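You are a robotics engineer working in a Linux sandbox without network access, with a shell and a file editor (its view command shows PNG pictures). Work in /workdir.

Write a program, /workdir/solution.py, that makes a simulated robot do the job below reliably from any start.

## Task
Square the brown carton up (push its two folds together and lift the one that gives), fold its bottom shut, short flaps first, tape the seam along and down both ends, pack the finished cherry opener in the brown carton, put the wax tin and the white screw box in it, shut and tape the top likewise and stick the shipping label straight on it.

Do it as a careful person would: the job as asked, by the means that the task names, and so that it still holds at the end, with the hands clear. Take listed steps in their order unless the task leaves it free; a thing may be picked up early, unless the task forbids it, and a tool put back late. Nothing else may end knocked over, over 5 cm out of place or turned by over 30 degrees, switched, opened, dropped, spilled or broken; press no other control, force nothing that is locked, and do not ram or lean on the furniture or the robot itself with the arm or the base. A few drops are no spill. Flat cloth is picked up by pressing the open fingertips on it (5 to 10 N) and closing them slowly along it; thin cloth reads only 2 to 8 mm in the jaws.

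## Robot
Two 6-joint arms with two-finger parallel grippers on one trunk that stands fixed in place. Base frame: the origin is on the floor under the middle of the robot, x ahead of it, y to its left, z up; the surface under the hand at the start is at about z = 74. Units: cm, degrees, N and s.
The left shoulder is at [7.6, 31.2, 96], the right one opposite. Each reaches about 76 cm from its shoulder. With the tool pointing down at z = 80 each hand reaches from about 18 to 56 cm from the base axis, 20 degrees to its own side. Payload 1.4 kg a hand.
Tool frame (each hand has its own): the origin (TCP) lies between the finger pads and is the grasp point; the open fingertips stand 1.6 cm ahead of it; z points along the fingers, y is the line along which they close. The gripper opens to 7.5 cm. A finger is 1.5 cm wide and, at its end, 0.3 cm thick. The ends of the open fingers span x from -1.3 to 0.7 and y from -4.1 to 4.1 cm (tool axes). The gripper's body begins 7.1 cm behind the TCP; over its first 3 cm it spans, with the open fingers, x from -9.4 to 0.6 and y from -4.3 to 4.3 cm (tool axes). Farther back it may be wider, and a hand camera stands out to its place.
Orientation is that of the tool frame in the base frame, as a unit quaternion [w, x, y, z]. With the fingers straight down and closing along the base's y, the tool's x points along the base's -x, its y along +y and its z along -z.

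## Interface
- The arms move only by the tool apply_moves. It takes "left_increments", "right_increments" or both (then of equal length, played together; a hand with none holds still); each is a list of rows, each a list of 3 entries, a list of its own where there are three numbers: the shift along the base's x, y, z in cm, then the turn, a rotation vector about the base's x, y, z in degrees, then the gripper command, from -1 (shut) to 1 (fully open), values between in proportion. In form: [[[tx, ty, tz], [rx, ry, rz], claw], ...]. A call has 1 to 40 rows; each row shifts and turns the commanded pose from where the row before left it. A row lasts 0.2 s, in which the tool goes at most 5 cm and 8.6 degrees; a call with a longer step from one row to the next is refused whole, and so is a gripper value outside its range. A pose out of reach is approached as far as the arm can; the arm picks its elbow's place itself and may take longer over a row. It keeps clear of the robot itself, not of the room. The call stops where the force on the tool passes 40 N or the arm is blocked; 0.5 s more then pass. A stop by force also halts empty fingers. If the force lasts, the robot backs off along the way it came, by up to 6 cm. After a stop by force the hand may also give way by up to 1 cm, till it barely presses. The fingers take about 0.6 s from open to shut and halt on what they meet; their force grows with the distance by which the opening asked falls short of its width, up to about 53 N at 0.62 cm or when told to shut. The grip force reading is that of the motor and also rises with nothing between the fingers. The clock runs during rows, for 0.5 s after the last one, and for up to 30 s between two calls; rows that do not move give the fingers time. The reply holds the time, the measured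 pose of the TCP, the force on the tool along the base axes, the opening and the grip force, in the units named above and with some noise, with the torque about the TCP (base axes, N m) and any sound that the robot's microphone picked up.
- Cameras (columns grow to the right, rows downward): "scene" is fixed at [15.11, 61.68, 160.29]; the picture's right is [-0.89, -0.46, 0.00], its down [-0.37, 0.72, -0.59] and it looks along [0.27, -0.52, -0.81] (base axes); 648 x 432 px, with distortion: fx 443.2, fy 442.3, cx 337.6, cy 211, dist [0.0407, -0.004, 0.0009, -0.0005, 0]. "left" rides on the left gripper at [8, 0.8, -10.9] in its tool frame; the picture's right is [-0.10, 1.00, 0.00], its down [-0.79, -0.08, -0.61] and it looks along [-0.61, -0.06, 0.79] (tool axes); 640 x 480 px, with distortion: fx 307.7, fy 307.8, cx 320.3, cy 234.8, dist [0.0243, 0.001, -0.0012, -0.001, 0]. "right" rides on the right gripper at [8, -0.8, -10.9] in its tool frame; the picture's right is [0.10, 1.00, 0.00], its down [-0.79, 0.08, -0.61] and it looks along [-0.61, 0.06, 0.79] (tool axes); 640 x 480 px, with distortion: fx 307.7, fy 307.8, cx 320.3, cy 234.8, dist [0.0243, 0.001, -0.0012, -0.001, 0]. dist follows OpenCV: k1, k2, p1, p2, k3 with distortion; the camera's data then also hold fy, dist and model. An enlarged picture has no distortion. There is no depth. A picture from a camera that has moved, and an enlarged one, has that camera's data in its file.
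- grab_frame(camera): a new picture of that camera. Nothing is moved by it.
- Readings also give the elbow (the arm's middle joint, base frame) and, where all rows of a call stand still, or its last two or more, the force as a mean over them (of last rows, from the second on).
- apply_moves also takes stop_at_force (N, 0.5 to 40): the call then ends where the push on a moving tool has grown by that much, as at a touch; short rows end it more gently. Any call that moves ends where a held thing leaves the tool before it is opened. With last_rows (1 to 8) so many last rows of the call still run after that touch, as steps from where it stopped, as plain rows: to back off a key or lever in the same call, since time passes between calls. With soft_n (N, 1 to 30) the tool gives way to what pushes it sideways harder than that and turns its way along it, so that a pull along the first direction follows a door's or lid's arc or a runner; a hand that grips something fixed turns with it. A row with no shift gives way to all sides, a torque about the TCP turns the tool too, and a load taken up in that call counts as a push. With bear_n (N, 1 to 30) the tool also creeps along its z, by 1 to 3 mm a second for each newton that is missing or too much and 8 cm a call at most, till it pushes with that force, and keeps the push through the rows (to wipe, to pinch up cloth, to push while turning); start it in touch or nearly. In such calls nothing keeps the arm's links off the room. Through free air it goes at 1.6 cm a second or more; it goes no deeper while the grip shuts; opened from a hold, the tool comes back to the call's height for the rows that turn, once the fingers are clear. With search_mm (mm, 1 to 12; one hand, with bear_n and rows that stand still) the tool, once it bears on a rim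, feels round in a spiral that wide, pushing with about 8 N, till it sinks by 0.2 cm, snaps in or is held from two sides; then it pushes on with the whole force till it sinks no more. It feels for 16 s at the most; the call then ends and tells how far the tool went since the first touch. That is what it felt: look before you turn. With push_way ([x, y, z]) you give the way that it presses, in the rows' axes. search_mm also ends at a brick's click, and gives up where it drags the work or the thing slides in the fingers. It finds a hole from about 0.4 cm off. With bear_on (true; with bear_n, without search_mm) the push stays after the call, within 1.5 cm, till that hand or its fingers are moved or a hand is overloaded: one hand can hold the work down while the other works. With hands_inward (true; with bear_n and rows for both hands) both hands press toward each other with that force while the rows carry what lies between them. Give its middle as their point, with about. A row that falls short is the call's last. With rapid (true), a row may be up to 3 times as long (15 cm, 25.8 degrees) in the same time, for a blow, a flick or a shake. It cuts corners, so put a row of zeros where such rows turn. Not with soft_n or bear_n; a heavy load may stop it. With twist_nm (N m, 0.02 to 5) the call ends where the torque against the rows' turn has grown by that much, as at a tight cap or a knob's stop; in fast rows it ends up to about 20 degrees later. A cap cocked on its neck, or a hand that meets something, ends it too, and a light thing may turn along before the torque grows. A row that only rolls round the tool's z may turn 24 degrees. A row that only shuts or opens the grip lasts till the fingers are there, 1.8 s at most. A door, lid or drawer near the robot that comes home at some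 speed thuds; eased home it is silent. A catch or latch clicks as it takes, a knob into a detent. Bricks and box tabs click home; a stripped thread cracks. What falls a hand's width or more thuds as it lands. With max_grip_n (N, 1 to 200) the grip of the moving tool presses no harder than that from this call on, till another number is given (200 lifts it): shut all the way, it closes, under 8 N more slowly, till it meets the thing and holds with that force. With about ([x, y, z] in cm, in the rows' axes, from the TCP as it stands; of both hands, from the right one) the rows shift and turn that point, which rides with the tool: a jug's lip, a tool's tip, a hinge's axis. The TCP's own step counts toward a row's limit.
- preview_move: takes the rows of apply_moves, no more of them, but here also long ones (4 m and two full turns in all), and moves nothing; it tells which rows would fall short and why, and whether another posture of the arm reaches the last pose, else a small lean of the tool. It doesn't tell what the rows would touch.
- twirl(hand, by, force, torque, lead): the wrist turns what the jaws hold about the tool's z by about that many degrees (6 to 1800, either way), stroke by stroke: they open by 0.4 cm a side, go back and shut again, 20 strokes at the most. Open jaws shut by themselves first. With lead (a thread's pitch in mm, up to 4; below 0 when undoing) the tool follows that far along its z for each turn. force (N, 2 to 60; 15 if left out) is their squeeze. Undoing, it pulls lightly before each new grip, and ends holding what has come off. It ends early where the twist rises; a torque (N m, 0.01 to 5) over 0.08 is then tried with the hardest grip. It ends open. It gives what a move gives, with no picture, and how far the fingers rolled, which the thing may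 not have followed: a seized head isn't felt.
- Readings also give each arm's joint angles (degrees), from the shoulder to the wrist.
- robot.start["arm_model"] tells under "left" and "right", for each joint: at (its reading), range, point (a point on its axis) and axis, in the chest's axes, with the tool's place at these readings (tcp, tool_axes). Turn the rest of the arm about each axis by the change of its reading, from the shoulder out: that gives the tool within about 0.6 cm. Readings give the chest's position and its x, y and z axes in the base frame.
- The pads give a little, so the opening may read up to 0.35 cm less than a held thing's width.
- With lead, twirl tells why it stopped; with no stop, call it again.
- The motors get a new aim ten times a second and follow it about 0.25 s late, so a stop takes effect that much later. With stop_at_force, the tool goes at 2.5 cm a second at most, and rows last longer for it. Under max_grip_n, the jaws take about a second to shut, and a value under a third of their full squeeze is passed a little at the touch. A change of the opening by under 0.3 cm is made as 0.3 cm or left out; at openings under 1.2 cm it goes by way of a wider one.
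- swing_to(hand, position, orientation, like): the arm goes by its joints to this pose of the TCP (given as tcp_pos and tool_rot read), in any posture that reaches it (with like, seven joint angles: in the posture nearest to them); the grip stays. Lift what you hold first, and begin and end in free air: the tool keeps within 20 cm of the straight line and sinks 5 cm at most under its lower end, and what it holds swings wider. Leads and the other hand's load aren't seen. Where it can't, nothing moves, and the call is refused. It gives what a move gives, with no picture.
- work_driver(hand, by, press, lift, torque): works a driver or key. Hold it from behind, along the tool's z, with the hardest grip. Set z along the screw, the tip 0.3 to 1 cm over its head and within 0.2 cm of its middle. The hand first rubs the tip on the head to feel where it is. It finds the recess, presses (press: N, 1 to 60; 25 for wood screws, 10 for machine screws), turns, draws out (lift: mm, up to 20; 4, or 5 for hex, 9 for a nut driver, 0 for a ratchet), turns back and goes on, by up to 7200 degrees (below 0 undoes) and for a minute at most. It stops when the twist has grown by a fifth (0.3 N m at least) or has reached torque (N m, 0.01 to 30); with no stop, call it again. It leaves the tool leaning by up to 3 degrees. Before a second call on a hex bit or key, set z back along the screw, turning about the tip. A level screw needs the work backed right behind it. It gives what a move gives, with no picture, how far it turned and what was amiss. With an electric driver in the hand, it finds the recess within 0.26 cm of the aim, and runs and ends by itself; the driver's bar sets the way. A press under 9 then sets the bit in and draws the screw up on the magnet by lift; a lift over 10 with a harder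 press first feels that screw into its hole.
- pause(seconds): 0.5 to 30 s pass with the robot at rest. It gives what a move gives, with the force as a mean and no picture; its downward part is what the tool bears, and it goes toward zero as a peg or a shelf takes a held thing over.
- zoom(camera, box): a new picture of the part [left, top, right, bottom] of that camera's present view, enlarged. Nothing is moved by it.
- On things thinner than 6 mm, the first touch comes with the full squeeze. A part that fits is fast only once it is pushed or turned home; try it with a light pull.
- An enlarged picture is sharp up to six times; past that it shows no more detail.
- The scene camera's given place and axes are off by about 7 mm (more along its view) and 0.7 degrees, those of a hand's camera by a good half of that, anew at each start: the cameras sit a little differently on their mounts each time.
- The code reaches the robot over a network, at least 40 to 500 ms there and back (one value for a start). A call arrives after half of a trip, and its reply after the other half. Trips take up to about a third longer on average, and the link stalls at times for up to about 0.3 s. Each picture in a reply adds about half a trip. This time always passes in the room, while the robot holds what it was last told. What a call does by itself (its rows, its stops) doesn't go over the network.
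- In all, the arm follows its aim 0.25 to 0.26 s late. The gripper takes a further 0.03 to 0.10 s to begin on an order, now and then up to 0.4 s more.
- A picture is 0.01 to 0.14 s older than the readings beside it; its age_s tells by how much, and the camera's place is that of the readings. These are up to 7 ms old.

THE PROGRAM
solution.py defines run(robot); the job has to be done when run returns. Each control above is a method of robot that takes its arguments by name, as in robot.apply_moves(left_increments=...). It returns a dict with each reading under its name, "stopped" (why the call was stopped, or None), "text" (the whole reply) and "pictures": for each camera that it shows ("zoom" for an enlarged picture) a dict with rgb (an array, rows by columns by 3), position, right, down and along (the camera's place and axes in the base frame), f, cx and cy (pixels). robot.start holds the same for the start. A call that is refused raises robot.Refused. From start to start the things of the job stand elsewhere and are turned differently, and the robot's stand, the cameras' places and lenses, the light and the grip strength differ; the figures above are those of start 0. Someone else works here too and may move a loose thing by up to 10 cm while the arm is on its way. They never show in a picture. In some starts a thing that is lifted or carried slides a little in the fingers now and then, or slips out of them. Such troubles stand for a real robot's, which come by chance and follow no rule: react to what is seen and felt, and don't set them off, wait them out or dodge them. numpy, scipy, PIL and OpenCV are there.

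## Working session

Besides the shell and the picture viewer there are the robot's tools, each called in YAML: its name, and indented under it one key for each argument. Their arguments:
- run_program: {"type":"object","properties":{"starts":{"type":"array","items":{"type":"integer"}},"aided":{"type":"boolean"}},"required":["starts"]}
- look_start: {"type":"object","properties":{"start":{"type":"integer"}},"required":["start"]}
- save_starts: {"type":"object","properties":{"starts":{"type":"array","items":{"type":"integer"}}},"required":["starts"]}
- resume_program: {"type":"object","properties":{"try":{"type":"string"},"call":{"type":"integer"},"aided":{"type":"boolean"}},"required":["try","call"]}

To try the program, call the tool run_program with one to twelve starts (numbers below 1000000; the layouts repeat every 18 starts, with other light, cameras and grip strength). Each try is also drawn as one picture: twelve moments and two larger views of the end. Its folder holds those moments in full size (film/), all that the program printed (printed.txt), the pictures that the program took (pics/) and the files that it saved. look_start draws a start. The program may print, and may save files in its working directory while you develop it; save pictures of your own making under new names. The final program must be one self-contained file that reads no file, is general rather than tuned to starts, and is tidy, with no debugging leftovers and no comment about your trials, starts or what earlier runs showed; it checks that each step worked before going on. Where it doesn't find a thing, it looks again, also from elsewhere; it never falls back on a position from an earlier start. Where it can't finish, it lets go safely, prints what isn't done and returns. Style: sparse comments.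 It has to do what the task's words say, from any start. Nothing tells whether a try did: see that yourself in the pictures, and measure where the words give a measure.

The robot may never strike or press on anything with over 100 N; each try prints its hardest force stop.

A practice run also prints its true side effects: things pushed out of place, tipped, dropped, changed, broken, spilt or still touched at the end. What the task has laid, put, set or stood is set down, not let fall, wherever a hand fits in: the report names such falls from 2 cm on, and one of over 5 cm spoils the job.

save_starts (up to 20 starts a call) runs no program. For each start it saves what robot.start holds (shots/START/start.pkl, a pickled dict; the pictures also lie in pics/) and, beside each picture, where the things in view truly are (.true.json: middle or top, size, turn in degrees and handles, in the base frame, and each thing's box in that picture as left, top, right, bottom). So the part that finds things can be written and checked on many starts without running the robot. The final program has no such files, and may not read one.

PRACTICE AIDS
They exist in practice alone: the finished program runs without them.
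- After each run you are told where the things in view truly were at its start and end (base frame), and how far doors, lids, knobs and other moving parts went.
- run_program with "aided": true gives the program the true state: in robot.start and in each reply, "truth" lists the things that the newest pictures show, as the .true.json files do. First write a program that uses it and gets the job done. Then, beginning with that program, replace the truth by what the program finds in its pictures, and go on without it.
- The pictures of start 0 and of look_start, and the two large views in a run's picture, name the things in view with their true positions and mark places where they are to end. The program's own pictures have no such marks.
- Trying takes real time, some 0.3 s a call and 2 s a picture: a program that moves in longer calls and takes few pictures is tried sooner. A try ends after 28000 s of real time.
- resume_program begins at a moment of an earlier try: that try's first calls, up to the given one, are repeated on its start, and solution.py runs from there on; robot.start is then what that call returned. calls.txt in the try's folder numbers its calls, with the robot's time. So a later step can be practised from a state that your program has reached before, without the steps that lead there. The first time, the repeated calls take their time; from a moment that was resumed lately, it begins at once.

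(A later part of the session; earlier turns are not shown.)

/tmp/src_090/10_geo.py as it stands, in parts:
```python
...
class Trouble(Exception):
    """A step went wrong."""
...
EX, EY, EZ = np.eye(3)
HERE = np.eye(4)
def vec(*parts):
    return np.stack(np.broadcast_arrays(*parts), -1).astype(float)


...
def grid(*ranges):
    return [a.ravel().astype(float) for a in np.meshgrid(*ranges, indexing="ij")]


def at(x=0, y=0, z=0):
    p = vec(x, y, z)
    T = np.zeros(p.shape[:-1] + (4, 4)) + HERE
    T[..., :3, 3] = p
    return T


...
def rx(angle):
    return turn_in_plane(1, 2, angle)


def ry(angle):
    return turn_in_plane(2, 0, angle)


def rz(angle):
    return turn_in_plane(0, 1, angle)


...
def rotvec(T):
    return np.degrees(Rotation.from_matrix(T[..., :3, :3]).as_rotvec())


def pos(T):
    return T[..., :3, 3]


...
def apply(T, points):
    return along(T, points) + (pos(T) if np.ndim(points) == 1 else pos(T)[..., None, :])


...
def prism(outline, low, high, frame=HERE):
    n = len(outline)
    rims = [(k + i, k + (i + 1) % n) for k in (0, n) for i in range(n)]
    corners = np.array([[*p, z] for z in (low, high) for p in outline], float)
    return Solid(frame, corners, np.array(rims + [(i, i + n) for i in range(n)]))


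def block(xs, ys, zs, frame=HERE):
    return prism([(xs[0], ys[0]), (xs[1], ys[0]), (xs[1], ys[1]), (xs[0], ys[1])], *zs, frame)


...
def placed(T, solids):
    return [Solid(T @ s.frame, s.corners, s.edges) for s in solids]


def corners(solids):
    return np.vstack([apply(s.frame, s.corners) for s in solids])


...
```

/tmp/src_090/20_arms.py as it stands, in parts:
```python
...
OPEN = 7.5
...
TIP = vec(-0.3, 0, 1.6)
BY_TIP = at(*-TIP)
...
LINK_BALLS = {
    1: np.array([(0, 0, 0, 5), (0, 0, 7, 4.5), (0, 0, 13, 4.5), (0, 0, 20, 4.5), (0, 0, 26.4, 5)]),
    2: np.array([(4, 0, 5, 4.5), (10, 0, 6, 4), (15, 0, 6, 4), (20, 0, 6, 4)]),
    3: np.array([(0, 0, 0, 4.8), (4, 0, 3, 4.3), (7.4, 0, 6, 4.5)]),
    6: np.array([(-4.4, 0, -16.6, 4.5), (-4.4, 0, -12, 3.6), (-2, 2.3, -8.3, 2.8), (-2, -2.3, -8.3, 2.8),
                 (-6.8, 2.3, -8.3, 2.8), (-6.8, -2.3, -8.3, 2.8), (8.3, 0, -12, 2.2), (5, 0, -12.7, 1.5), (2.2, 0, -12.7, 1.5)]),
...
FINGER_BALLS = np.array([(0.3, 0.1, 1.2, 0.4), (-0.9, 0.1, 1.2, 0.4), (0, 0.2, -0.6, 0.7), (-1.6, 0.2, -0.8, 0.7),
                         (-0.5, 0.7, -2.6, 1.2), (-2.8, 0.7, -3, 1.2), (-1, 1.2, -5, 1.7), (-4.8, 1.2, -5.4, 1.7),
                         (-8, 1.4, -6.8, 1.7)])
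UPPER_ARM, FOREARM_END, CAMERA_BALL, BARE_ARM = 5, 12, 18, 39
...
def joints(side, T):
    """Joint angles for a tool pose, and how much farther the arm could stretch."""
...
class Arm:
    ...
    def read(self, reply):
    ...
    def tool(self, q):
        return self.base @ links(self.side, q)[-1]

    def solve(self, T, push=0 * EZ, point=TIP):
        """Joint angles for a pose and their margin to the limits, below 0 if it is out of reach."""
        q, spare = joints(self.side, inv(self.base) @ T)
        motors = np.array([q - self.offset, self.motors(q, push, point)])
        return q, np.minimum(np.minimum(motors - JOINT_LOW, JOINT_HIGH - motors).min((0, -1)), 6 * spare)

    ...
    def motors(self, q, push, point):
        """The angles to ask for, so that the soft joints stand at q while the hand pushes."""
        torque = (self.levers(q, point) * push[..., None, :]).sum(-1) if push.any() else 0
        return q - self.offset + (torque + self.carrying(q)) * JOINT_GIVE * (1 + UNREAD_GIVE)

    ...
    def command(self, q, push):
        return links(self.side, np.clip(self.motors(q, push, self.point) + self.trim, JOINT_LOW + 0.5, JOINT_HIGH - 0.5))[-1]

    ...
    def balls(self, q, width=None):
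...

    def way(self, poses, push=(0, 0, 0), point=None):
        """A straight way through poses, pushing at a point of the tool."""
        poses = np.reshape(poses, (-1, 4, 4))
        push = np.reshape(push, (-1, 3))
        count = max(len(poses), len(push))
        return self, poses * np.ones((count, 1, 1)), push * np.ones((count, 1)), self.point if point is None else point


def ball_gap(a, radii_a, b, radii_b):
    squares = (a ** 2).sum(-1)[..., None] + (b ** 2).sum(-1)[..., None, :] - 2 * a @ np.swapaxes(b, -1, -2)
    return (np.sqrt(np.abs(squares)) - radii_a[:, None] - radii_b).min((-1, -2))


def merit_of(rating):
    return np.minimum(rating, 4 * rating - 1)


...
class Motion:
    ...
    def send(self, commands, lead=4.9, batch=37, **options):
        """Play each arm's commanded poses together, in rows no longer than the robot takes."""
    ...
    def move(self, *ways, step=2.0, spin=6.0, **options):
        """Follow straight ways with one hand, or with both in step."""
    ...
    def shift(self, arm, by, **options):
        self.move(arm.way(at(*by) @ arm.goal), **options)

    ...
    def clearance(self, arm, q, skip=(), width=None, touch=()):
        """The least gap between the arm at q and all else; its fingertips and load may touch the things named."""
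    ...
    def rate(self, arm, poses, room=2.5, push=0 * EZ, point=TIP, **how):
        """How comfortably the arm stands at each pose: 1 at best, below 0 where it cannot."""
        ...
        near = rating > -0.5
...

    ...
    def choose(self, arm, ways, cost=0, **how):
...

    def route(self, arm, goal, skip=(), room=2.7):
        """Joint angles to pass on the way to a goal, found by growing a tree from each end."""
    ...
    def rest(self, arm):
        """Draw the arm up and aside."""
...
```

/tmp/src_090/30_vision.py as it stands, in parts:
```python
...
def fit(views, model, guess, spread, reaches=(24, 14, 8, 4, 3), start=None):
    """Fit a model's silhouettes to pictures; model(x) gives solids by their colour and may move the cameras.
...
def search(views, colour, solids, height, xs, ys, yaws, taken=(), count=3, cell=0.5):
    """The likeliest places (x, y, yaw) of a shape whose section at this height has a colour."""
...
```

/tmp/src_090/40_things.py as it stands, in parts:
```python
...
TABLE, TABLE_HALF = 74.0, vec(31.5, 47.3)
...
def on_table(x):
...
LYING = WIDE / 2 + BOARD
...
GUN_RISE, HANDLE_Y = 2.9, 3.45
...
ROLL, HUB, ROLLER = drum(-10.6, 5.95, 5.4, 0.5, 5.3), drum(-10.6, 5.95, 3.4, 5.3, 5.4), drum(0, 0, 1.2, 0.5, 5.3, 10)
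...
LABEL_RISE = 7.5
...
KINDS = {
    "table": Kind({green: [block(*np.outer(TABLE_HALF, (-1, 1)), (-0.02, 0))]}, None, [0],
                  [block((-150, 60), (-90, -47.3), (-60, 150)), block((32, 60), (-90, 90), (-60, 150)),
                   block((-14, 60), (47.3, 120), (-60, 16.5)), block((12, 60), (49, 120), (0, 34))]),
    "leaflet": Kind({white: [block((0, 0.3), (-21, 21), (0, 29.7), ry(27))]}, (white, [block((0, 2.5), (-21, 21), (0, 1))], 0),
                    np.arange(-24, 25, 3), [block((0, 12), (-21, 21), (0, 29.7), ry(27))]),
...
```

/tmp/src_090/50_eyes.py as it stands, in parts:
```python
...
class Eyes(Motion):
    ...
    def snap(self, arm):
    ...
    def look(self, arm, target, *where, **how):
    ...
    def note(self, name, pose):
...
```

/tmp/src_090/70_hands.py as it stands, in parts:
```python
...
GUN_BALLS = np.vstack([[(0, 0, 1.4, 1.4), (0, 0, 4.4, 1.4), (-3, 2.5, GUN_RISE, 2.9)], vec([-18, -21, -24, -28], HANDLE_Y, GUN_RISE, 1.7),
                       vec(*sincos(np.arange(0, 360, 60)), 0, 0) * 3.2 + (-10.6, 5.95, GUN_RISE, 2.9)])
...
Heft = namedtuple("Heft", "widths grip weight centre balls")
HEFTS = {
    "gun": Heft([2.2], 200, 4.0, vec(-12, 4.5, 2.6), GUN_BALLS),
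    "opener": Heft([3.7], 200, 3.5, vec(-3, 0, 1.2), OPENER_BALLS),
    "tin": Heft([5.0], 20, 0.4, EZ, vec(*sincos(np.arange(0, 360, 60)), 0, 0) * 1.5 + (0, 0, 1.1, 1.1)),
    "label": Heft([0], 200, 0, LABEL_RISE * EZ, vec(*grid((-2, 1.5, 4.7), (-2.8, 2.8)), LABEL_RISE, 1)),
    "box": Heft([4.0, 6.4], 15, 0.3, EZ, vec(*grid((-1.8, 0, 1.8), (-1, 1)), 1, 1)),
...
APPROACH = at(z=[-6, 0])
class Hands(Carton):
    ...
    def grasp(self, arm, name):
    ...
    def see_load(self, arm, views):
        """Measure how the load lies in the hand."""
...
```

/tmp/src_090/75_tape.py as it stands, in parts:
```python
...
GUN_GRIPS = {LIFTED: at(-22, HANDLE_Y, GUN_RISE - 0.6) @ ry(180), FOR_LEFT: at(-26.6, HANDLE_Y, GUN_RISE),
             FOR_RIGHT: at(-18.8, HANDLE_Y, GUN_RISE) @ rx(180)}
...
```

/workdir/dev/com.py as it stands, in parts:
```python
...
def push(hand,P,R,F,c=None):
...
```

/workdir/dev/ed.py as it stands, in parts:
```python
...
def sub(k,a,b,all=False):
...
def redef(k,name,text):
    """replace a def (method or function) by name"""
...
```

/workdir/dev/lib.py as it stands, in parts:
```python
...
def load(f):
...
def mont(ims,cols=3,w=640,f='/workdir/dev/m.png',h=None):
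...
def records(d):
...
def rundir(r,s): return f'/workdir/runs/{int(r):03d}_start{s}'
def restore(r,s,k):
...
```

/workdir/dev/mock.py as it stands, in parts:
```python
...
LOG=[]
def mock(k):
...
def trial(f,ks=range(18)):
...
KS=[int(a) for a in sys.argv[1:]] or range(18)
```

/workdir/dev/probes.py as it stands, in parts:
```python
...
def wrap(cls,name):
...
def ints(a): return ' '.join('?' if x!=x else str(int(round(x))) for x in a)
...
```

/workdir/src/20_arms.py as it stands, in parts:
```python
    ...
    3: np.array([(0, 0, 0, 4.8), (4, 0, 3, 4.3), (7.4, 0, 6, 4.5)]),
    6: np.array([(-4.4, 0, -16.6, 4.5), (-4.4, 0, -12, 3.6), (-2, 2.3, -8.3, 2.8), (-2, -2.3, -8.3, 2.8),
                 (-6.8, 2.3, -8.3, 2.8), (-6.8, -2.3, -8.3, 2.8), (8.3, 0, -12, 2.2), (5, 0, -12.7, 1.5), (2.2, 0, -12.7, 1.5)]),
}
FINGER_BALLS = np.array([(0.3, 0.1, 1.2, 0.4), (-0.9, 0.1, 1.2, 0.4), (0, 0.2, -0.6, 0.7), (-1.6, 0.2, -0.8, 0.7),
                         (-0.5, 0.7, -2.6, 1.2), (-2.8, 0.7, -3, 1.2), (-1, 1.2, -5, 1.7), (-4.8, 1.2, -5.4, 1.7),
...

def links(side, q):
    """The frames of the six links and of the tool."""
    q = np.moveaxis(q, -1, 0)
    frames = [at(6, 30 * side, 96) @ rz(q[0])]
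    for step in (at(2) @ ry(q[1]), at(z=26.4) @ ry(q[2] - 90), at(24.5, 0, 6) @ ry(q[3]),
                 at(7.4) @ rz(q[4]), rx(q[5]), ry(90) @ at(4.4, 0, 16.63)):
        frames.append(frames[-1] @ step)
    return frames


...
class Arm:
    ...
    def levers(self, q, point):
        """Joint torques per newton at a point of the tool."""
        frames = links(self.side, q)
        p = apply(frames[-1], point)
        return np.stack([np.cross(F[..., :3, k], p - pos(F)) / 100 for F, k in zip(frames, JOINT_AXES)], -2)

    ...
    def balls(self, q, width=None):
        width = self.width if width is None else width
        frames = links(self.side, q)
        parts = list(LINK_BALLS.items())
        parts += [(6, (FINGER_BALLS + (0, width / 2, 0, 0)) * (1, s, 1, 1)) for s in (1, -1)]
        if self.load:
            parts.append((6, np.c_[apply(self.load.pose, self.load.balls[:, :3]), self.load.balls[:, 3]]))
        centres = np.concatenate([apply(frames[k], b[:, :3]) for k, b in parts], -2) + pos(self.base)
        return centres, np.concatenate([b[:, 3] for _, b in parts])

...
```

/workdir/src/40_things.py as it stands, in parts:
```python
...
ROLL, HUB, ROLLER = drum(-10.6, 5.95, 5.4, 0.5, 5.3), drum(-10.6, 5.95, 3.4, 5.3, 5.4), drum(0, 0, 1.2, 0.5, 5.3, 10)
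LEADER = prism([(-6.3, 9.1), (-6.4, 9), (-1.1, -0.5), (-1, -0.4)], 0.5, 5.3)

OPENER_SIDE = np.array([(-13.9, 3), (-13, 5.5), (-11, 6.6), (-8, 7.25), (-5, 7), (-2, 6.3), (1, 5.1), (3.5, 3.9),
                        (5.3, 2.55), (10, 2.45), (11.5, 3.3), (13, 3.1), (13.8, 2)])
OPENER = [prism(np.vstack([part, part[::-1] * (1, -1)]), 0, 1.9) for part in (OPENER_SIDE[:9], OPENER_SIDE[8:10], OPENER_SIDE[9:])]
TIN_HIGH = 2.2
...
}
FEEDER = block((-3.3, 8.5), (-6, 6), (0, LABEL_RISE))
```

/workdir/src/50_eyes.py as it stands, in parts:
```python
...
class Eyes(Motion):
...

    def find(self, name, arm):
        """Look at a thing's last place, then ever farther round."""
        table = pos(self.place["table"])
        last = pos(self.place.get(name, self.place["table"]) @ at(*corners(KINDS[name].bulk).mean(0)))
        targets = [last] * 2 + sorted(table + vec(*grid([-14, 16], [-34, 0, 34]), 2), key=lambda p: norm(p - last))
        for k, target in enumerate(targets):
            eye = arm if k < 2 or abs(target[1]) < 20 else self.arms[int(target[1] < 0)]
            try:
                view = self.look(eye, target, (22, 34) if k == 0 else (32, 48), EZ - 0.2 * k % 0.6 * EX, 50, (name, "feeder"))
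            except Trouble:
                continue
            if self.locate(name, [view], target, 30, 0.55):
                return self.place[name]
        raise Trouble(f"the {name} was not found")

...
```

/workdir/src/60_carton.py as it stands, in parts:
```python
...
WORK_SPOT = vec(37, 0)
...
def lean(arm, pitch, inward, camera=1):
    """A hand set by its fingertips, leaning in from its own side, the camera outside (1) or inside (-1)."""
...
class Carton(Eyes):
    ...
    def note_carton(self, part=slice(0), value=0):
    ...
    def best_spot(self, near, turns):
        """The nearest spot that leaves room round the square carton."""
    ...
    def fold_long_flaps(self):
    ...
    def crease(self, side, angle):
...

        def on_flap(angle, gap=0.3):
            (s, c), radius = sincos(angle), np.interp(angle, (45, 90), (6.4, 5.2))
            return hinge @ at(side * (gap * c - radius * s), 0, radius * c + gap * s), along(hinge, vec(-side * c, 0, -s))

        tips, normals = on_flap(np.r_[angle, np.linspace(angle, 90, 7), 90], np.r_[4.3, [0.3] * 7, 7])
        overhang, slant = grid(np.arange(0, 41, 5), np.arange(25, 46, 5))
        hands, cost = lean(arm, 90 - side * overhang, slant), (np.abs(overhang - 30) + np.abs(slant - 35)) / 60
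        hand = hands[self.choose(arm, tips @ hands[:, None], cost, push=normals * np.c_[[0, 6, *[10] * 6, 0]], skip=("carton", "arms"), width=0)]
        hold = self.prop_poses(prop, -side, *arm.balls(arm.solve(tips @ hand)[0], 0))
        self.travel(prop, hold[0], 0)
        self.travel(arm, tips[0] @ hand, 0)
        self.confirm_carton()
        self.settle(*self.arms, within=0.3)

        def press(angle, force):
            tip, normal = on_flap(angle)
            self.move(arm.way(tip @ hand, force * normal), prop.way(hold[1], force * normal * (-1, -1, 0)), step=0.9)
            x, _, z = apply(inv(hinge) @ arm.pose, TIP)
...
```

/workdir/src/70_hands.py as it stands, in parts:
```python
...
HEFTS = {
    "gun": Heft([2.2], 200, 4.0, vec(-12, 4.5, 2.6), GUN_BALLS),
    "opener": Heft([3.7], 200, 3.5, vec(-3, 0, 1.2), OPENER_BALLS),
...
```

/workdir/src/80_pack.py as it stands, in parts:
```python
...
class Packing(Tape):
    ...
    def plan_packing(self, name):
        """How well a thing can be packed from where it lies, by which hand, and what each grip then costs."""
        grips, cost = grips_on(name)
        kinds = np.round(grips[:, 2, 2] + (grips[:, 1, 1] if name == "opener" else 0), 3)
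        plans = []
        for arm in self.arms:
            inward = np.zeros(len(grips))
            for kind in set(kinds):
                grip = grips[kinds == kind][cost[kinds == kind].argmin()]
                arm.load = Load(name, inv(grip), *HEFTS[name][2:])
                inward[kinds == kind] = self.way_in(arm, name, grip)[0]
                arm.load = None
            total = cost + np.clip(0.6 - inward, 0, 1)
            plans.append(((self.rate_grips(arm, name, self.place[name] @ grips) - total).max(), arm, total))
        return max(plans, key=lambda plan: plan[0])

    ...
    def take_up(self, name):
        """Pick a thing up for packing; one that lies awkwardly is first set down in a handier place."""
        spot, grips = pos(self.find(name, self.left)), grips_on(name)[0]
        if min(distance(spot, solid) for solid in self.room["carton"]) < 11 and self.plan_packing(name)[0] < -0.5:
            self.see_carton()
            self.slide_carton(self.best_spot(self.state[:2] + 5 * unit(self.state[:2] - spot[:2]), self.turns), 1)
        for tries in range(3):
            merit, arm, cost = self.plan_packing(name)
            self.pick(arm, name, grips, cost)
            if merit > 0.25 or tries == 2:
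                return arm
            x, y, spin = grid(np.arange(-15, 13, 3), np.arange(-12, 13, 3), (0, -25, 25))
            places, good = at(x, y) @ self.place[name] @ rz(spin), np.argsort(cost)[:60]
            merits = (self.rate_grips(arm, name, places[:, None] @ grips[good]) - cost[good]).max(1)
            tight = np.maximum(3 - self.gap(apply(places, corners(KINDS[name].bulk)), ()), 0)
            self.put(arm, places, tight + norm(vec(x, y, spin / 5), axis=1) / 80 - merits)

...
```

```bash
cd /workdir && ls runs/076_start14 runs/076_start14/film runs/077_start14/film | head -50; cat > dev/d1.py <<'E'
exec(open('/workdir/dev/lib.py').read())
for r,s in ((76,14),(77,14),(84,5),(32,9)):
    try: R=records(rundir(r,s))
    except Exception as e: print(r,e); continue
    last=None
    for c,n,rep in R:
        for t in rep.get('truth') or []:
            if t['name']=='blue tape gun' and t['centre'][2]<83 and rep.get('pictures'):
                x=(t['centre'],t['yaw'],t['tilt'],t.get('handles'),t.get('size'))
                if x!=last: print(r,c,*x)
                last=x
fs=[sorted(glob.glob(rundir(r,14)+'/film/*'))[-1] for r in (76,77)]
mont([cv2.imread(f)[...,::-1] for f in fs],2,640)
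E
dev/py dev/d1.py
```

```text
runs/076_start14:
calls.txt
film
film.png
pics
printed.txt
rec.pkl
solution.py
step07.pkl

runs/076_start14/film:
00_306s.png
01_324s.png
02_344s.png
03_386s.png
04_408s.png
05_430s.png
06_454s.png
07_479s.png
08_508s.png
09_566s.png
10_597s.png
11_623s.png

runs/077_start14/film:
00_306s.png
01_324s.png
02_344s.png
03_386s.png
04_408s.png
05_430s.png
06_454s.png
07_480s.png
08_508s.png
09_567s.png
10_598s.png
11_624s.png
76 326 [44.5, -36.4, 78.9] -168.0 90 [[53.6, -34.4, 77.2]] [30.7, 12.5, 5.8]
84 0 [45.4, -32.6, 76.9] 10.0 0 [[36.5, -35.9, 76.9]] [30.7, 12.5, 5.8]
84 257 [44.0, -31.4, 76.9] 20.0 0 [[35.7, -36.1, 76.9]] [30.7, 12.5, 5.8]
32 [Errno 2] No such file or directory: '/workdir/runs/032_start9/rec.pkl'
```

View /workdir/dev/m.png

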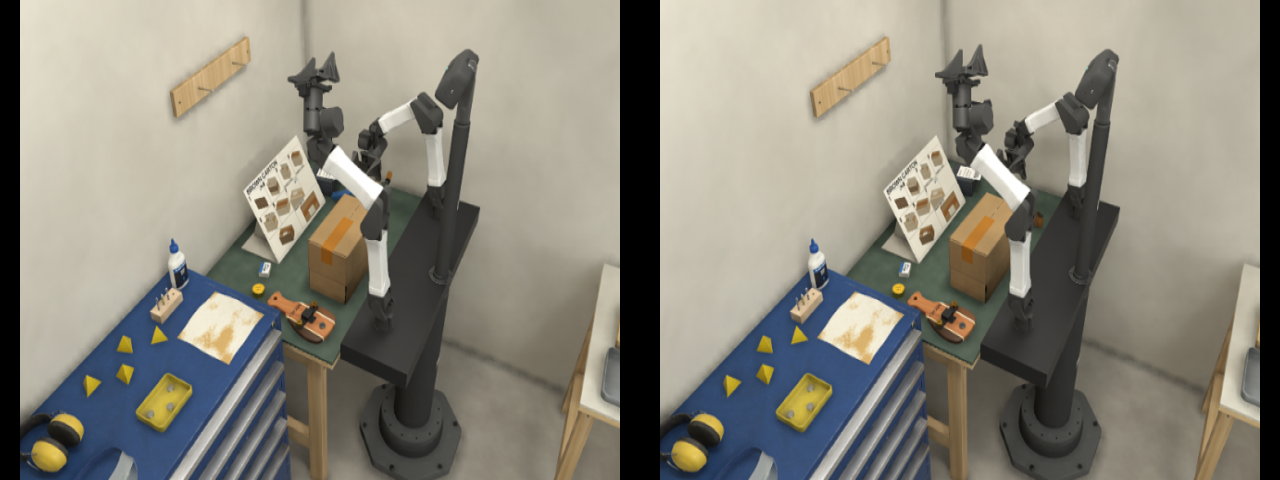

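```bash
cd /workdir && cat > dev/d1.py <<'E'
exec(open('/workdir/dev/lib.py').read())
for r,s,cs in ((90,37,[524]),(90,52,[438,495,529])):
    for c,n,rep in records(rundir(r,s)):
        if c in cs: print(s,c,[l for l in rep['text'].split('\n') if 'reach' in l],rep['left_joint angles'],rep['right_joint angles'],rep['left_tcp_pos'],rep['right_tcp_pos'], [ints(joints(k,S)[0]) for k,S in zip((1,-1),rep['sent'])])
E
dev/py dev/d1.py; grep -h -B0 "REACH" runs/08[349]*/printed.txt | cut -c1-100
```

```text
37 524 ['left hand out of reach, approached as far as the arm can: row 2 (row 2: the arm would meet the other arm; short by 0.6 cm and 1.0 degrees)'] [33.3, 34.4, 0.0, 85.2, 59.6, 46.7, -47.1] [30.3, 47.9, 0.0, 64.8, 51.5, 67.8, 4.2] [33.15, 1.3, 89.13] [44.48, 0.14, 86.79] ['-33 37 87 57 -39 48', '31 47 67 51 23 5']
52 438 ['left hand out of reach, approached as far as the arm can: row 8 (row 8: the arm would meet the other arm; short by 0.6 cm and 1.0 degrees)'] [47.9, 40.6, 0.0, 64.3, 67.0, 87.4, -54.4] [23.0, 0.4, 0.0, 97.0, 70.5, 70.9, -0.8] [38.46, -1.7, 91.25] [29.47, -14.17, 101.66] ['-48 42 65 66 -2 54', '23 0 98 71 19 -1']
52 495 ['right hand out of reach, approached as far as the arm can: row 5 (row 5: the arm would meet the other arm; short by 0.4 cm and 1.0 degrees)'] [62.7, 7.3, 0.0, 132.8, 4.3, 105.4, -40.2] [44.5, 11.2, 0.0, 118.6, 1.5, 83.7, -57.0] [28.95, 1.14, 86.88] [40.46, 1.23, 92.92] ['-62 7 133 1 18 41', '45 14 122 12 9 -55']
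52 529 ['right hand out of reach, approached as far as the arm can: row 5 (row 5: the arm would meet the other arm; short by 0.7 cm and 1.0 degrees)'] [63.0, 6.3, 0.0, 134.1, 3.3, 105.0, -40.9] [45.4, 12.0, 0.0, 122.3, -3.0, 86.4, -56.1] [28.64, 1.24, 86.9] [39.99, 0.78, 91.19] ['-62 7 134 1 17 42', '46 15 125 8 6 -54']
#511 REACH send<move<crease<fold_long_flaps
--
#220 REACH send<move<lay_strip<<lambda>
--
#221 REACH send<move<back_off<<lambda>
#223 REACH send<move<back_off<<lambda>
#225 REACH send<travel<look<see_carton
--
#239 REACH send<travel<hand_over<bring_gun
--
#514 REACH send<move<back_off<<lambda>
--
#577 REACH send<move<back_off<<lambda>
--
#519 REACH send<move<crease<fold_long_flaps
--
#520 REACH send<move<back_off<<lambda>
```

```bash
cd /workdir && grep -n "self.travel(" src/*.py | cut -c1-170; cat > dev/d1.py <<'E'
exec(open('/workdir/dev/lib.py').read())
for r,s,cs in ((90,37,[523,524]),(90,52,[438,494,495,528,529])):
    j=restore(r,s,11)
    for c,n,rep in records(rundir(r,s)):
        if c in cs:
            for a in j.arms: a.base=HERE
            B=[a.balls(joints(a.side,S)[0],rep[a.name+'_opening']) for a,S in zip(j.arms,rep['sent'])]
            D=norm(B[0][0][:,None]-B[1][0],axis=2)-B[0][1][:,None]-B[1][1]
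            print(s,c,D.min(),np.unravel_index(D.argmin(),D.shape))
E
dev/py dev/d1.py
```

```text
src/20_arms.py:370:        self.travel(arm, arm.tool(vec(5 + 5 * arm.side, -25, 95, 55, 0, 0)))
src/50_eyes.py:100:        self.travel(arm, self.viewpoint(arm, target, *where, **how))
src/50_eyes.py:156:                self.travel(arm, arm.tool(q))
src/60_carton.py:162:            self.travel(arm, at(z=7) @ self.fold_pose(arm, frame, shear, 0.9, fork), width)
src/60_carton.py:287:            self.travel(arm, poses[0], OPEN)
src/60_carton.py:305:            self.travel(arm, ways[-1][0], 0)
src/60_carton.py:340:        self.travel(prop, hold[0], 0)
src/60_carton.py:341:        self.travel(arm, tips[0] @ hand, 0)
src/70_hands.py:54:            self.travel(arm, way[0], width)
src/70_hands.py:78:        self.travel(arm, way[0])
src/70_hands.py:116:        self.travel(giver, ways[giver][k, 1])
src/70_hands.py:117:        self.travel(taker, ways[taker][k, 0], 6)
src/75_tape.py:111:        self.travel(arm, self.gun_poses(arm, 0, 18, 4, 1, 0) @ inv(arm.load.pose))
src/75_tape.py:115:        self.travel(holder, self.holder_poses(holder, 4, 8), 6.2)
src/80_pack.py:98:        self.travel(arm, way[0])
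src/85_label.py:33:        self.travel(arm, ways[k, 0], 3)
src/85_label.py:49:        self.travel(arm, ways[k, 0])
src/85_label.py:53:        self.travel(self.left, self.presser_poses(8, 4), 4)
src/85_label.py:77:        self.travel(self.left, self.presser_poses(4.2, 3.3), 4)
37 523 -2.3244734205507855 (np.int64(16), np.int64(14))
37 524 -1.6782718617886534 (np.int64(11), np.int64(16))
52 438 -0.4701439565942793 (np.int64(10), np.int64(29))
52 494 -0.8496189119705093 (np.int64(14), np.int64(16))
52 495 -2.4363933878387556 (np.int64(14), np.int64(16))
52 528 -1.2214143544963445 (np.int64(14), np.int64(16))
52 529 -2.4829648441073298 (np.int64(28), np.int64(16))
```

```bash
cd /workdir && python3 - <<'E'
exec(open('/workdir/dev/ed.py').read())
sub(20,'''    def way(self, poses, push=(0, 0, 0), point=None):''','''    def aimed_balls(self, poses, push):
        """Where a pushing arm is told to be, which is what the robot keeps clear of itself."""
        return self.balls(self.motors(self.solve(poses)[0], push, TIP) + self.offset, 0)

    def way(self, poses, push=(0, 0, 0), point=None):''')
sub(60,'''        hand = hands[self.choose(arm, tips @ hands[:, None], cost, push=normals * np.c_[[0, 6, *[10] * 6, 0]], skip=("carton", "arms"), width=0)]
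        hold = self.prop_poses(prop, -side, *arm.balls(arm.solve(tips @ hand)[0], 0))
''','''        push = normals * np.c_[[0, 6, *[10] * 6, 0]]
        hand = hands[self.choose(arm, tips @ hands[:, None], cost, push=push, skip=("carton", "arms"), width=0)]
        hold = self.prop_poses(prop, -side, push * (-1, -1, 0), arm.aimed_balls(tips @ hand, push))
''')
redef(60,'prop_poses','''
    def prop_poses(self, arm, side, push, balls):
        """Before and on the near or far wall, clear of the other arm's balls at each push."""
        pitch, slant, roll = grid(np.arange(30, 111, 10), np.arange(15, 76, 10), np.arange(0, 181, 30))
        spots = self.mouth @ at(side * (LYING + vec(2.5, 0.5)), 0, -1.5)
        options = spots @ (lean(arm, pitch, slant) @ at(*TIP) @ rz(-arm.side * roll) @ BY_TIP)[:, None]
        apart = ball_gap(*arm.aimed_balls(options[:, 1:], push), *balls).min(1)
        return options[self.choose(arm, options, np.maximum(0.5 - apart, 0), push=-8 * side * EX, skip=("arms",), width=0, touch=("carton",), room=1)]
''')
redef(20,'travel','''
    def travel(self, arm, way, width=None, skip=()):
        """Go through free air to a pose, or to the start of a way; the other arm makes room for all of it if it is idle."""
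        way = np.reshape(way, (-1, 4, 4))
        goals, margins = arm.solve(way)
        if margins[0] < -3:
            raise Trouble(f"the {arm.name} hand cannot reach its goal")
        other = self.other(arm)
        if ball_gap(*arm.balls(goals, width), *other.balls(other.q)).min() < 3 and other.idle:
            self.rest(other)
        arm.width, arm.idle = arm.width if width is None else width, False
        path = self.route(arm, goals[0], skip)
        q = np.vstack([np.linspace(a, b, 60) for a, b in zip(path, path[1:])])
        P = arm.tool(q)
        rows = np.maximum(norm(np.diff(pos(P), axis=0), axis=1) / 4.5, norm(rotvec(P[1:] @ inv(P[:-1])), axis=1) / 7.8)
        rows = np.r_[0, np.cumsum(np.maximum(rows, np.abs(np.diff(q, axis=0)).max(1) / 9))]
        marks = np.r_[np.linspace(0, max(rows[-1] - 0.4, 0), int(rows[-1]) + 2)[1:], rows[-1]]
        q = vec(*[np.interp(marks, rows, angles) for angles in q.T])
        arm.goal, arm.push, arm.point, arm.trim = way[0], np.zeros(3), TIP, np.zeros(6)
        self.send({arm: arm.command(q, np.zeros(3))})
''')
sub(70,"self.travel(arm, way[0], width)","self.travel(arm, way, width)")
sub(70,"self.travel(arm, way[0])","self.travel(arm, way)")
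sub(80,"self.travel(arm, way[0])","self.travel(arm, way)")
sub(85,"self.travel(arm, ways[k, 0], 3)","self.travel(arm, ways[k], 3)")
sub(85,"self.travel(arm, ways[k, 0])","self.travel(arm, ways[k])")
E
grep -n "skip" src/20_arms.py | head -20; grep -n "travel(.*skip\|travel(.*(\"" src/*.py
cat > dev/t2.py <<'E'
exec(open('/workdir/dev/mock.py').read())
@wrap(Job,'prop_poses')
def _(go,s,arm,side,push,balls):
    P=go(); how=dict(push=-8 * side * EX, skip=("arms",), width=0, touch=("carton",), room=1)
    LOG.append(f'[{s.turns} {arm.name[0]} apart {ball_gap(*arm.aimed_balls(P[1:],push),*balls).min():.1f} r{s.rate(arm,P,**how).min():.1f} z{P[1,:3,2].round(1)}]'); return P
def f(j):
    for a in j.arms: a.base=at(-.7); a.idle=True
    for j.turns,j.sealed in ((1,False),(-1,True)):
        j.state[3:]=90,0,95,0,95; j.note_carton(slice(3),j.best_spot(WORK_SPOT,j.turns)); j.fold_long_flaps()
        for a in j.arms: j.rest(a)
WARN=.2;trial(f,KS)
E
dev/both dev/t2.py
```

```text
277:    def clearance(self, arm, q, skip=(), width=None, touch=()):
284:        if "arms" not in skip:
288:                 for name, solids in self.room.items() if name not in skip for solid in solids]
311:    def route(self, arm, goal, skip=(), room=2.7):
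315:        tight = self.clearance(arm, ends, skip, width) - 0.3
323:            return np.cumprod(self.clearance(arm, q, skip, width) >= need, 1).mean(1)
353:    def travel(self, arm, way, width=None, skip=()):
363:        path = self.route(arm, goals[0], skip)
src/20_arms.py:353:    def travel(self, arm, way, width=None, skip=()):
0 [1 l apart 0.5 r1.0 z[ 0.8 -0.3 -0.5]] [1 r apart 1.7 r0.4 z[ 0.   0.6 -0.8]] [-1 l apart 1.8 r0.4 z[ 0.4 -0.8 -0.4]] [-1 r apart 0.4 r0.4 z[ 0.   0.6 -0.8]] | 195s cpu5
1 [1 l apart 2.7 r1.0 z[ 0.7 -0.6 -0.4]] [1 r apart 1.8 r0.4 z[ 0.   0.6 -0.8]] [-1 l apart -1.4 r0.2 z[ 0.4 -0.6 -0.7]] prop_poses:r-0.0(leaflet@0) [-1 r apart 0.5 r-0.0 z[ 0.   0.6 -0.8]] | 186s cpu5
2 [1 l apart 1.9 r1.0 z[ 0.8 -0.3 -0.5]] [1 r apart 1.7 r0.4 z[ 0.   0.6 -0.8]] [-1 l apart 1.7 r0.4 z[ 0.4 -0.8 -0.4]] [-1 r apart 0.5 r0.4 z[ 0.   0.6 -0.8]] | 196s cpu5
3 [1 l apart 0.5 r1.0 z[ 0.8 -0.3 -0.5]] [1 r apart 1.7 r0.4 z[ 0.   0.6 -0.8]] [-1 l apart 1.8 r0.4 z[ 0.4 -0.8 -0.4]] [-1 r apart 0.4 r0.4 z[ 0.   0.6 -0.8]] | 195s cpu5
4 [1 l apart 0.5 r1.0 z[ 0.8 -0.3 -0.5]] [1 r apart 1.7 r0.4 z[ 0.   0.6 -0.8]] [-1 l apart 1.8 r0.4 z[ 0.4 -0.8 -0.4]] [-1 r apart 0.4 r0.4 z[ 0.   0.6 -0.8]] | 195s cpu5
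5 [1 l apart 1.9 r1.0 z[ 0.8 -0.3 -0.5]] [1 r apart 1.7 r0.4 z[ 0.   0.6 -0.8]] [-1 l apart 1.7 r0.4 z[ 0.4 -0.8 -0.4]] [-1 r apart 0.5 r0.4 z[ 0.   0.6 -0.8]] | 190s cpu5
6 [1 l apart 1.9 r1.0 z[ 0.8 -0.3 -0.5]] [1 r apart 1.7 r0.4 z[ 0.   0.6 -0.8]] [-1 l apart 1.7 r0.4 z[ 0.4 -0.8 -0.4]] [-1 r apart 0.5 r0.4 z[ 0.   0.6 -0.8]] | 196s cpu5
7 [1 l apart 1.9 r1.0 z[ 0.8 -0.3 -0.5]] [1 r apart 1.7 r0.4 z[ 0.   0.6 -0.8]] [-1 l apart 1.7 r0.4 z[ 0.4 -0.8 -0.4]] [-1 r apart 0.5 r0.4 z[ 0.   0.6 -0.8]] | 196s cpu5
8 [1 l apart 0.7 r1.0 z[ 0.8 -0.3 -0.5]] [1 r apart 1.6 r0.4 z[ 0.   0.6 -0.8]] [-1 l apart -1.6 r0.3 z[ 0.4 -0.6 -0.7]] [-1 r apart -0.3 r0.4 z[ 0.   0.6 -0.8]] | 192s cpu5
9 [1 l apart 1.9 r1.0 z[ 0.8 -0.3 -0.5]] [1 r apart 1.7 r0.4 z[ 0.   0.6 -0.8]] [-1 l apart 1.7 r0.4 z[ 0.4 -0.8 -0.4]] [-1 r apart 0.5 r0.4 z[ 0.   0.6 -0.8]] | 190s cpu5
10 [1 l apart 2.2 r1.0 z[ 0.8 -0.4 -0.5]] [1 r apart 1.7 r0.4 z[ 0.   0.6 -0.8]] [-1 l apart 1.9 r0.4 z[ 0.4 -0.8 -0.4]] [-1 r apart 1.4 r0.4 z[-0.1  0.6 -0.8]] | 192s cpu5
11 [1 l apart 1.9 r1.0 z[ 0.8 -0.3 -0.5]] [1 r apart 1.7 r0.4 z[ 0.   0.6 -0.8]] [-1 l apart 1.7 r0.4 z[ 0.4 -0.8 -0.4]] [-1 r apart 0.5 r0.4 z[ 0.   0.6 -0.8]] | 196s cpu5
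12 [1 l apart 1.9 r1.0 z[ 0.8 -0.3 -0.5]] [1 r apart 1.7 r0.4 z[ 0.   0.6 -0.8]] [-1 l apart 1.7 r0.4 z[ 0.4 -0.8 -0.4]] [-1 r apart 0.5 r0.4 z[ 0.   0.6 -0.8]] | 196s cpu5
13 [1 l apart 0.5 r1.0 z[ 0.8 -0.3 -0.5]] [1 r apart 1.7 r0.4 z[ 0.   0.6 -0.8]] [-1 l apart 1.8 r0.4 z[ 0.4 -0.8 -0.4]] [-1 r apart 0.4 r0.4 z[ 0.   0.6 -0.8]] | 195s cpu5
14 [1 l apart 1.9 r1.0 z[ 0.8 -0.3 -0.5]] [1 r apart 1.7 r0.4 z[ 0.   0.6 -0.8]] [-1 l apart 1.7 r0.4 z[ 0.4 -0.8 -0.4]] [-1 r apart 0.5 r0.4 z[ 0.   0.6 -0.8]] | 196s cpu5
15 [1 l apart 1.9 r1.0 z[ 0.8 -0.3 -0.5]] [1 r apart 1.7 r0.4 z[ 0.   0.6 -0.8]] [-1 l apart 1.7 r0.4 z[ 0.4 -0.8 -0.4]] [-1 r apart 0.5 r0.4 z[ 0.   0.6 -0.8]] | 190s cpu5
16 [1 l apart 1.9 r1.0 z[ 0.8 -0.3 -0.5]] [1 r apart 1.7 r0.4 z[ 0.   0.6 -0.8]] [-1 l apart 1.7 r0.4 z[ 0.4 -0.8 -0.4]] [-1 r apart 0.5 r0.4 z[ 0.   0.6 -0.8]] | 196s cpu5
17 [1 l apart 1.9 r1.0 z[ 0.8 -0.3 -0.5]] [1 r apart 1.7 r0.4 z[ 0.   0.6 -0.8]] [-1 l apart 1.7 r0.4 z[ 0.4 -0.8 -0.4]] [-1 r apart 0.5 r0.4 z[ 0.   0.6 -0.8]] | 196s cpu5
```

```bash
cd /workdir && python3 - <<'E'
exec(open('/workdir/dev/ed.py').read())
sub(20,"def travel(self, arm, way, width=None, skip=()):","def travel(self, arm, way, width=None):")
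sub(20,"self.route(arm, goals[0], skip)","self.route(arm, goals[0])")
sub(20,"def route(self, arm, goal, skip=(), room=2.7):","def route(self, arm, goal, room=2.7):")
sub(20,"self.clearance(arm, ends, skip, width)","self.clearance(arm, ends, width=width)")
sub(20,"np.cumprod(self.clearance(arm, q, skip, width)","np.cumprod(self.clearance(arm, q, width=width)")
sub(20,'''    6: np.array([(-4.4, 0, -16.6, 4.5), (-4.4, 0, -12, 3.6), (-2, 2.3, -8.3, 2.8), (-2, -2.3, -8.3, 2.8),
                 (-6.8, 2.3, -8.3, 2.8), (-6.8, -2.3, -8.3, 2.8), (8.3, 0, -12, 2.2), (5, 0, -12.7, 1.5), (2.2, 0, -12.7, 1.5)]),
}
''','''}
BODY_BALLS = np.array([(-4.4, 0, -16.6, 4.5), (-4.4, 0, -12, 3.6), (-2, 2.3, -8.3, 2.8), (-2, -2.3, -8.3, 2.8), (-6.8, 2.3, -8.3, 2.8),
                       (-6.8, -2.3, -8.3, 2.8), (8.3, 0, -12, 2.2), (5, 0, -12.7, 1.5), (2.2, 0, -12.7, 1.5)])
''')
sub(20,'''def links(side, q):''','''def hand_balls(width):
    return np.vstack([BODY_BALLS] + [(FINGER_BALLS + (0, width / 2, 0, 0)) * (1, s, 1, 1) for s in (1, -1)])


def links(side, q):''')
sub(20,'''        width = self.width if width is None else width
        frames = links(self.side, q)
        parts = list(LINK_BALLS.items())
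        parts += [(6, (FINGER_BALLS + (0, width / 2, 0, 0)) * (1, s, 1, 1)) for s in (1, -1)]
''','''        frames = links(self.side, q)
        parts = [*LINK_BALLS.items(), (6, hand_balls(self.width if width is None else width))]
''')
E
cat > dev/d1.py <<'E'
exec(open('/workdir/dev/lib.py').read())
def handle_grips(x, roll, tilt, spin): return at(x, HANDLE_Y, GUN_RISE) @ rx(roll) @ ry(tilt) @ rz(spin)
def gap(A,B):
    a,b=hand_balls(6),hand_balls(2.2)
    return np.minimum(ball_gap(apply(A,a[:,:3]),a[:,3],apply(B,b[:,:3]),b[:,3]),ball_gap(apply(B,a[:,:3]),a[:,3],apply(A,b[:,:3]),b[:,3]))
G=GUN_GRIPS; print([[gap(G[i],G[j]).round(2) for j in G] for i in G])
a=hand_balls(6); roll=GUN_BALLS[7:]
print([ball_gap(apply(G[i],a[:,:3]),a[:,3],roll[:,:3],roll[:,3]) for i in G])
P=np.array(grid((-18.8,-22,-26.6),(0,90,180,270),(-30,0,40,90),(0,180))).T; grips=handle_grips(*P.T)
ok=ball_gap(apply(grips,a[:,:3]),a[:,3],roll[:,:3],roll[:,3])>.5
ok&=ball_gap(apply(grips,BODY_BALLS[:,:3]),BODY_BALLS[:,3],GUN_BALLS[:,:3],GUN_BALLS[:,3])>1
P,grips=P[ok],grips[ok]; free=gap(grips[:,None],grips)>.5
print(len(P))
usual={'r':[(-22,180,0,180),(-18.8,180,0,0)],'l':[(-26.6,0,0,0)]}
S={h:np.array([0 if tuple(p) in usual[h] else 9 for p in P]) for h in 'lr'}
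for _ in range(4):
    for h,o in('lr','rl'): S[h]=np.minimum(S[h],np.where(free,S[o]+1,9).min(1))
for p,l,r,f in zip(P,S['l'],S['r'],free):
    if p[0]==-22 and p[2] in (0,): print(p,'l',l,P[f&(S['r']==l-1)].tolist()[:4],'r',r,P[f&(S['l']==r-1)].tolist()[:4])
E
dev/py dev/d1.py | sed 's/\.0//g'
```

```text
[[np.float64(-9), np.float64(3.44), np.float64(-4.6)], [np.float64(3.44), np.float64(-9), np.float64(2.96)], [np.float64(-4.6), np.float64(2.96), np.float64(-9)]]
[np.float64(1.5407725038585647), np.float64(7.903932793639884), np.float64(1.93543013770319)]
51
[-22.   0.   0.   0.] l 1 [[-18.8, 180, 0, 0]] r 2 [[-26.6, 0, 90, 0], [-26.6, 180, 90, 180]]
[-22.   0.   0. 180.] l 1 [[-18.8, 180, 0, 0]] r 2 [[-26.6, 0, 90, 0], [-26.6, 0, 90, 180], [-26.6, 90, 0, 0], [-26.6, 90, 40, 0]]
[-22.  90.   0.   0.] l 2 [[-18.8, 180, -30, 0], [-18.8, 270, 0, 180], [-18.8, 270, 40, 180]] r 2 [[-18.8, 0, -30, 0], [-26.6, 90, 90, 0], [-26.6, 270, -30, 0], [-26.6, 270, 0, 0]]
[-22. 180.   0.   0.] l 2 [[-18.8, 270, 0, 180]] r 1 [[-26.6, 0, 0, 0]]
[-22. 180.   0. 180.] l 3 [[-18.8, 0, -30, 0], [-18.8, 0, 0, 0], [-26.6, 0, 0, 180], [-26.6, 0, 40, 0]] r 0 []
[-22. 270.   0.   0.] l 2 [[-18.8, 90, 40, 180], [-18.8, 180, -30, 0]] r 2 [[-18.8, 0, -30, 0], [-26.6, 90, 0, 0], [-26.6, 90, 40, 0], [-26.6, 90, 40, 180]]
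[-22. 270.   0. 180.] l 3 [[-18.8, 90, 0, 0], [-26.6, 0, 40, 0], [-26.6, 0, 90, 0], [-26.6, 0, 90, 180]] r 1 [[-26.6, 0, 0, 0]]
```

```bash
cd /workdir && python3 - <<'E'
exec(open('/workdir/dev/ed.py').read())
sub(40,'''LEADER = prism([(-6.3, 9.1), (-6.4, 9), (-1.1, -0.5), (-1, -0.4)], 0.5, 5.3)
''','''LEADER = prism([(-6.3, 9.1), (-6.4, 9), (-1.1, -0.5), (-1, -0.4)], 0.5, 5.3)
# A dropped gun may point either way, and rest on its plate, its roller, its open side or its roll.
GUN_LAYS = [at(-23.1, HANDLE_Y, rise) @ rz(spin) @ ry(-pitch) @ rx(roll) @ at(23.1, -HANDLE_Y, -GUN_RISE)
            for roll, pitch, rise in ((0, 0, GUN_RISE), (90, 7, 1.9), (180, 0, 2.7), (270, 21, 3.3)) for spin in (0, 180)]
''')
sub(40,'''FEEDER = block((-3.3, 8.5), (-6, 6), (0, LABEL_RISE))
''','''FEEDER = block((-3.3, 8.5), (-6, 6), (0, LABEL_RISE))


def looks(name, pose):
    return {colour: placed(pose, [part for part in parts if part is not HUB or pose[2, 2] > 0.9])
            for colour, parts in KINDS[name].looks.items()}
''')
redef(50,'locate','''
    def middle(self, name):
        return apply(self.place.get(name, self.place["table"]), corners(KINDS[name].bulk).mean(0))

    def locate(self, name, views, middle, reach, least=0.5):
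        """Note where a thing lies within a region of the table; False if the views do not show it there."""
        kind = KINDS[name]
        colour, solids = next(iter(kind.looks.items()))
        colour, solids, height = kind.mark or (colour, solids, corners(solids)[:, 2].max())
        taken = [s for other, parts in self.room.items() if other not in (name, "top", "table", "feeder", "unseen") for s in parts]
        places = search(views, colour, solids, TABLE + height, *vec(middle[:2] - reach, middle[:2] + reach), kind.yaws, taken)
        known = [self.place[name]] if name in self.place else []
        lays = GUN_LAYS if name == "gun" and known else [HERE]
        best = (least, None)
        for guess in known + [on_table(place) @ lay for place in places for lay in lays]:
            def pose(x):
                return at(*x[:2]) @ at(*pos(guess)) @ rz(x[2]) @ at(*-pos(guess)) @ guess

            x, match = fit(views, lambda x: looks(name, pose(x)), (0, 0, 0), (2, 2, 10 if len(kind.yaws) > 1 else 0.5), (18, 12, 8, 5, 4))
            if match > best[0]:
                best = match + 0.03, pose(x)
                self.note(name, best[1])
        return best[1] is not None
''')
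redef(50,'find','''
    def find(self, name, arm):
        """Look at a thing's last place, then ever farther round."""
        last, views = self.middle(name), []
        spots = pos(self.place["table"]) + vec(*grid([-14, 16], [-34, 0, 34]), 2)
        for k, target in enumerate([last] * 2 + sorted(spots, key=lambda p: norm(p - last))):
            eye = arm if abs(target[1]) < 15 else self.arms[int(target[1] < 0)]
            with suppress(Trouble):
                views.append(self.look(eye, target, (22, 34) if k == 0 else (32, 48), EZ - 0.2 * k % 0.6 * EX, 50, (name, "feeder")))
                if (k or name in self.room) and self.locate(name, views[-2:], target, 30, 0.55):
                    return self.place[name]
        raise Trouble(f"the {name} was not found")
''')
sub(70,'"gun": Heft([2.2], 200,','"gun": Heft([2.2, 3.7], 200,')
redef(70,'pick','''
    def rate_grips(self, arm, name, poses, width=OPEN):
        ways = poses[..., None, :, :] @ APPROACH
        return merit_of(self.rate(arm, ways, 1.5, skip=("arms", name), width=width, touch=("top",)).min(-1))

    def pick(self, arm, name, grips, cost, width):
        """Take a thing by the best of some grips, which are poses in its frame."""
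        steady = False
        for tries in range(5):
            ways = (self.place[name] @ grips)[:, None] @ APPROACH
            near = (norm(pos(ways[:, 0] - arm.goal), axis=1) < 2) & (norm(rotvec(ways[:, 0] @ inv(arm.goal)), axis=1) < 12)
            k = self.choose(arm, ways, cost - 0.3 * near, width=width, skip=("arms",), touch=("top", name), room=1.5)
            if tries and near[k]:
                break
            self.travel(arm, ways[k], width)
            last = self.middle(name)
            if not self.locate(name, [self.snap(arm)], last, 18, 0.6) and not steady:
                self.find(name, arm)
                steady = norm(self.middle(name) - last) < 1.5
        else:
            raise Trouble(f"the {name} does not keep its place")
        self.move(arm.way(ways[k]))
        self.grasp(arm, name)
        self.hold(arm, name, grips[k])
        self.shift(arm, 4 * EZ, step=0.7)
''')
redef(80,'rate_grips','')
sub(80,'self.pick(arm, name, grips, cost)','self.pick(arm, name, grips, cost, min(HEFTS[name].widths[-1] + 2.6, OPEN))')
redef(70,'hand_over','''
    def hand_over(self, giver, grips, places):
        """Pass the load to the other hand, by the best of some grips and at the best of some places."""
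        taker, name, back = self.other(giver), giver.load.name, at(z=[-7, 0])

        def rate(arm, way):
            q = arm.solve(way[:, 1])[0]
            arm_balls = arm.balls(q, 6)[0][:, :BARE_ARM], arm.balls(q[0], 6)[1][:BARE_ARM]
            lever = np.abs(np.cross(apply(arm.load.pose, arm.load.centre), way[:, 1, 2, :3])[:, 1])
            return np.minimum(self.rate(arm, way, 4, skip=("arms",)).min(1), (11 - lever) / 4), norm(q - arm.q, axis=1), *arm_balls

        giving, best = places[:, None] @ inv(giver.load.pose) @ back, (-99,)
        given = rate(giver, giving)
        for grip in grips:
            self.hold(taker, name, grip)
            ratings, travels, (a, b), (radii, _) = zip(given, rate(taker, places[:, None] @ grip @ back))
            taker.load = None
            apart = [ball_gap(a[:, :FOREARM_END], radii[:FOREARM_END], b, radii) / 3 for a, b in ((a, b), (b, a))]
            merit = np.min([*ratings, *apart], 0) - sum(travels) / 2000
            best = max(best, (merit.max(), merit.argmax(), grip), key=lambda option: option[0])
        _, k, grip = best
        self.travel(giver, giving[k, 1])
        self.travel(taker, places[k] @ grip @ back[0], 6)
        self.see_load(giver, [self.snap(taker)])
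        self.move(taker.way(giver.pose @ giver.load.pose @ grip @ back), step=1.5)
        self.grasp(taker, name)
        self.hold(taker, name, grip)
        giver.load = None
        self.move(giver.way(giver.goal), taker.way(taker.goal), step=0.7, batch=3)
        self.grip(giver, 6)
        self.move(giver.way(giver.goal @ back[0]), step=1.5)
        giver.idle = True
''')
E
sed -n 1,12p src/75_tape.py
```

```text
# ---------------------------------------------------------------- taping

# The gun goes from the table to the right hand, to the left hand, and the other way round to the right hand again.
ON_TABLE, LIFTED, FOR_LEFT, FOR_RIGHT = range(4)
GUN_GRIPS = {LIFTED: at(-22, HANDLE_Y, GUN_RISE - 0.6) @ ry(180), FOR_LEFT: at(-26.6, HANDLE_Y, GUN_RISE),
             FOR_RIGHT: at(-18.8, HANDLE_Y, GUN_RISE) @ rx(180)}

# Stations of one strip, up an end wall and along the seam: outward from the middle, and upward from the hinges.
STRIP = np.vstack([vec(LONG / 2 + BOARD, [-5.3, -3.1, -0.9]), vec([11.6, 8.9, 6.2, 3.5, 0.8, -2], BOARD / 2)])
ON_WALL, HELD_BY_TAPE = 3, 6
```

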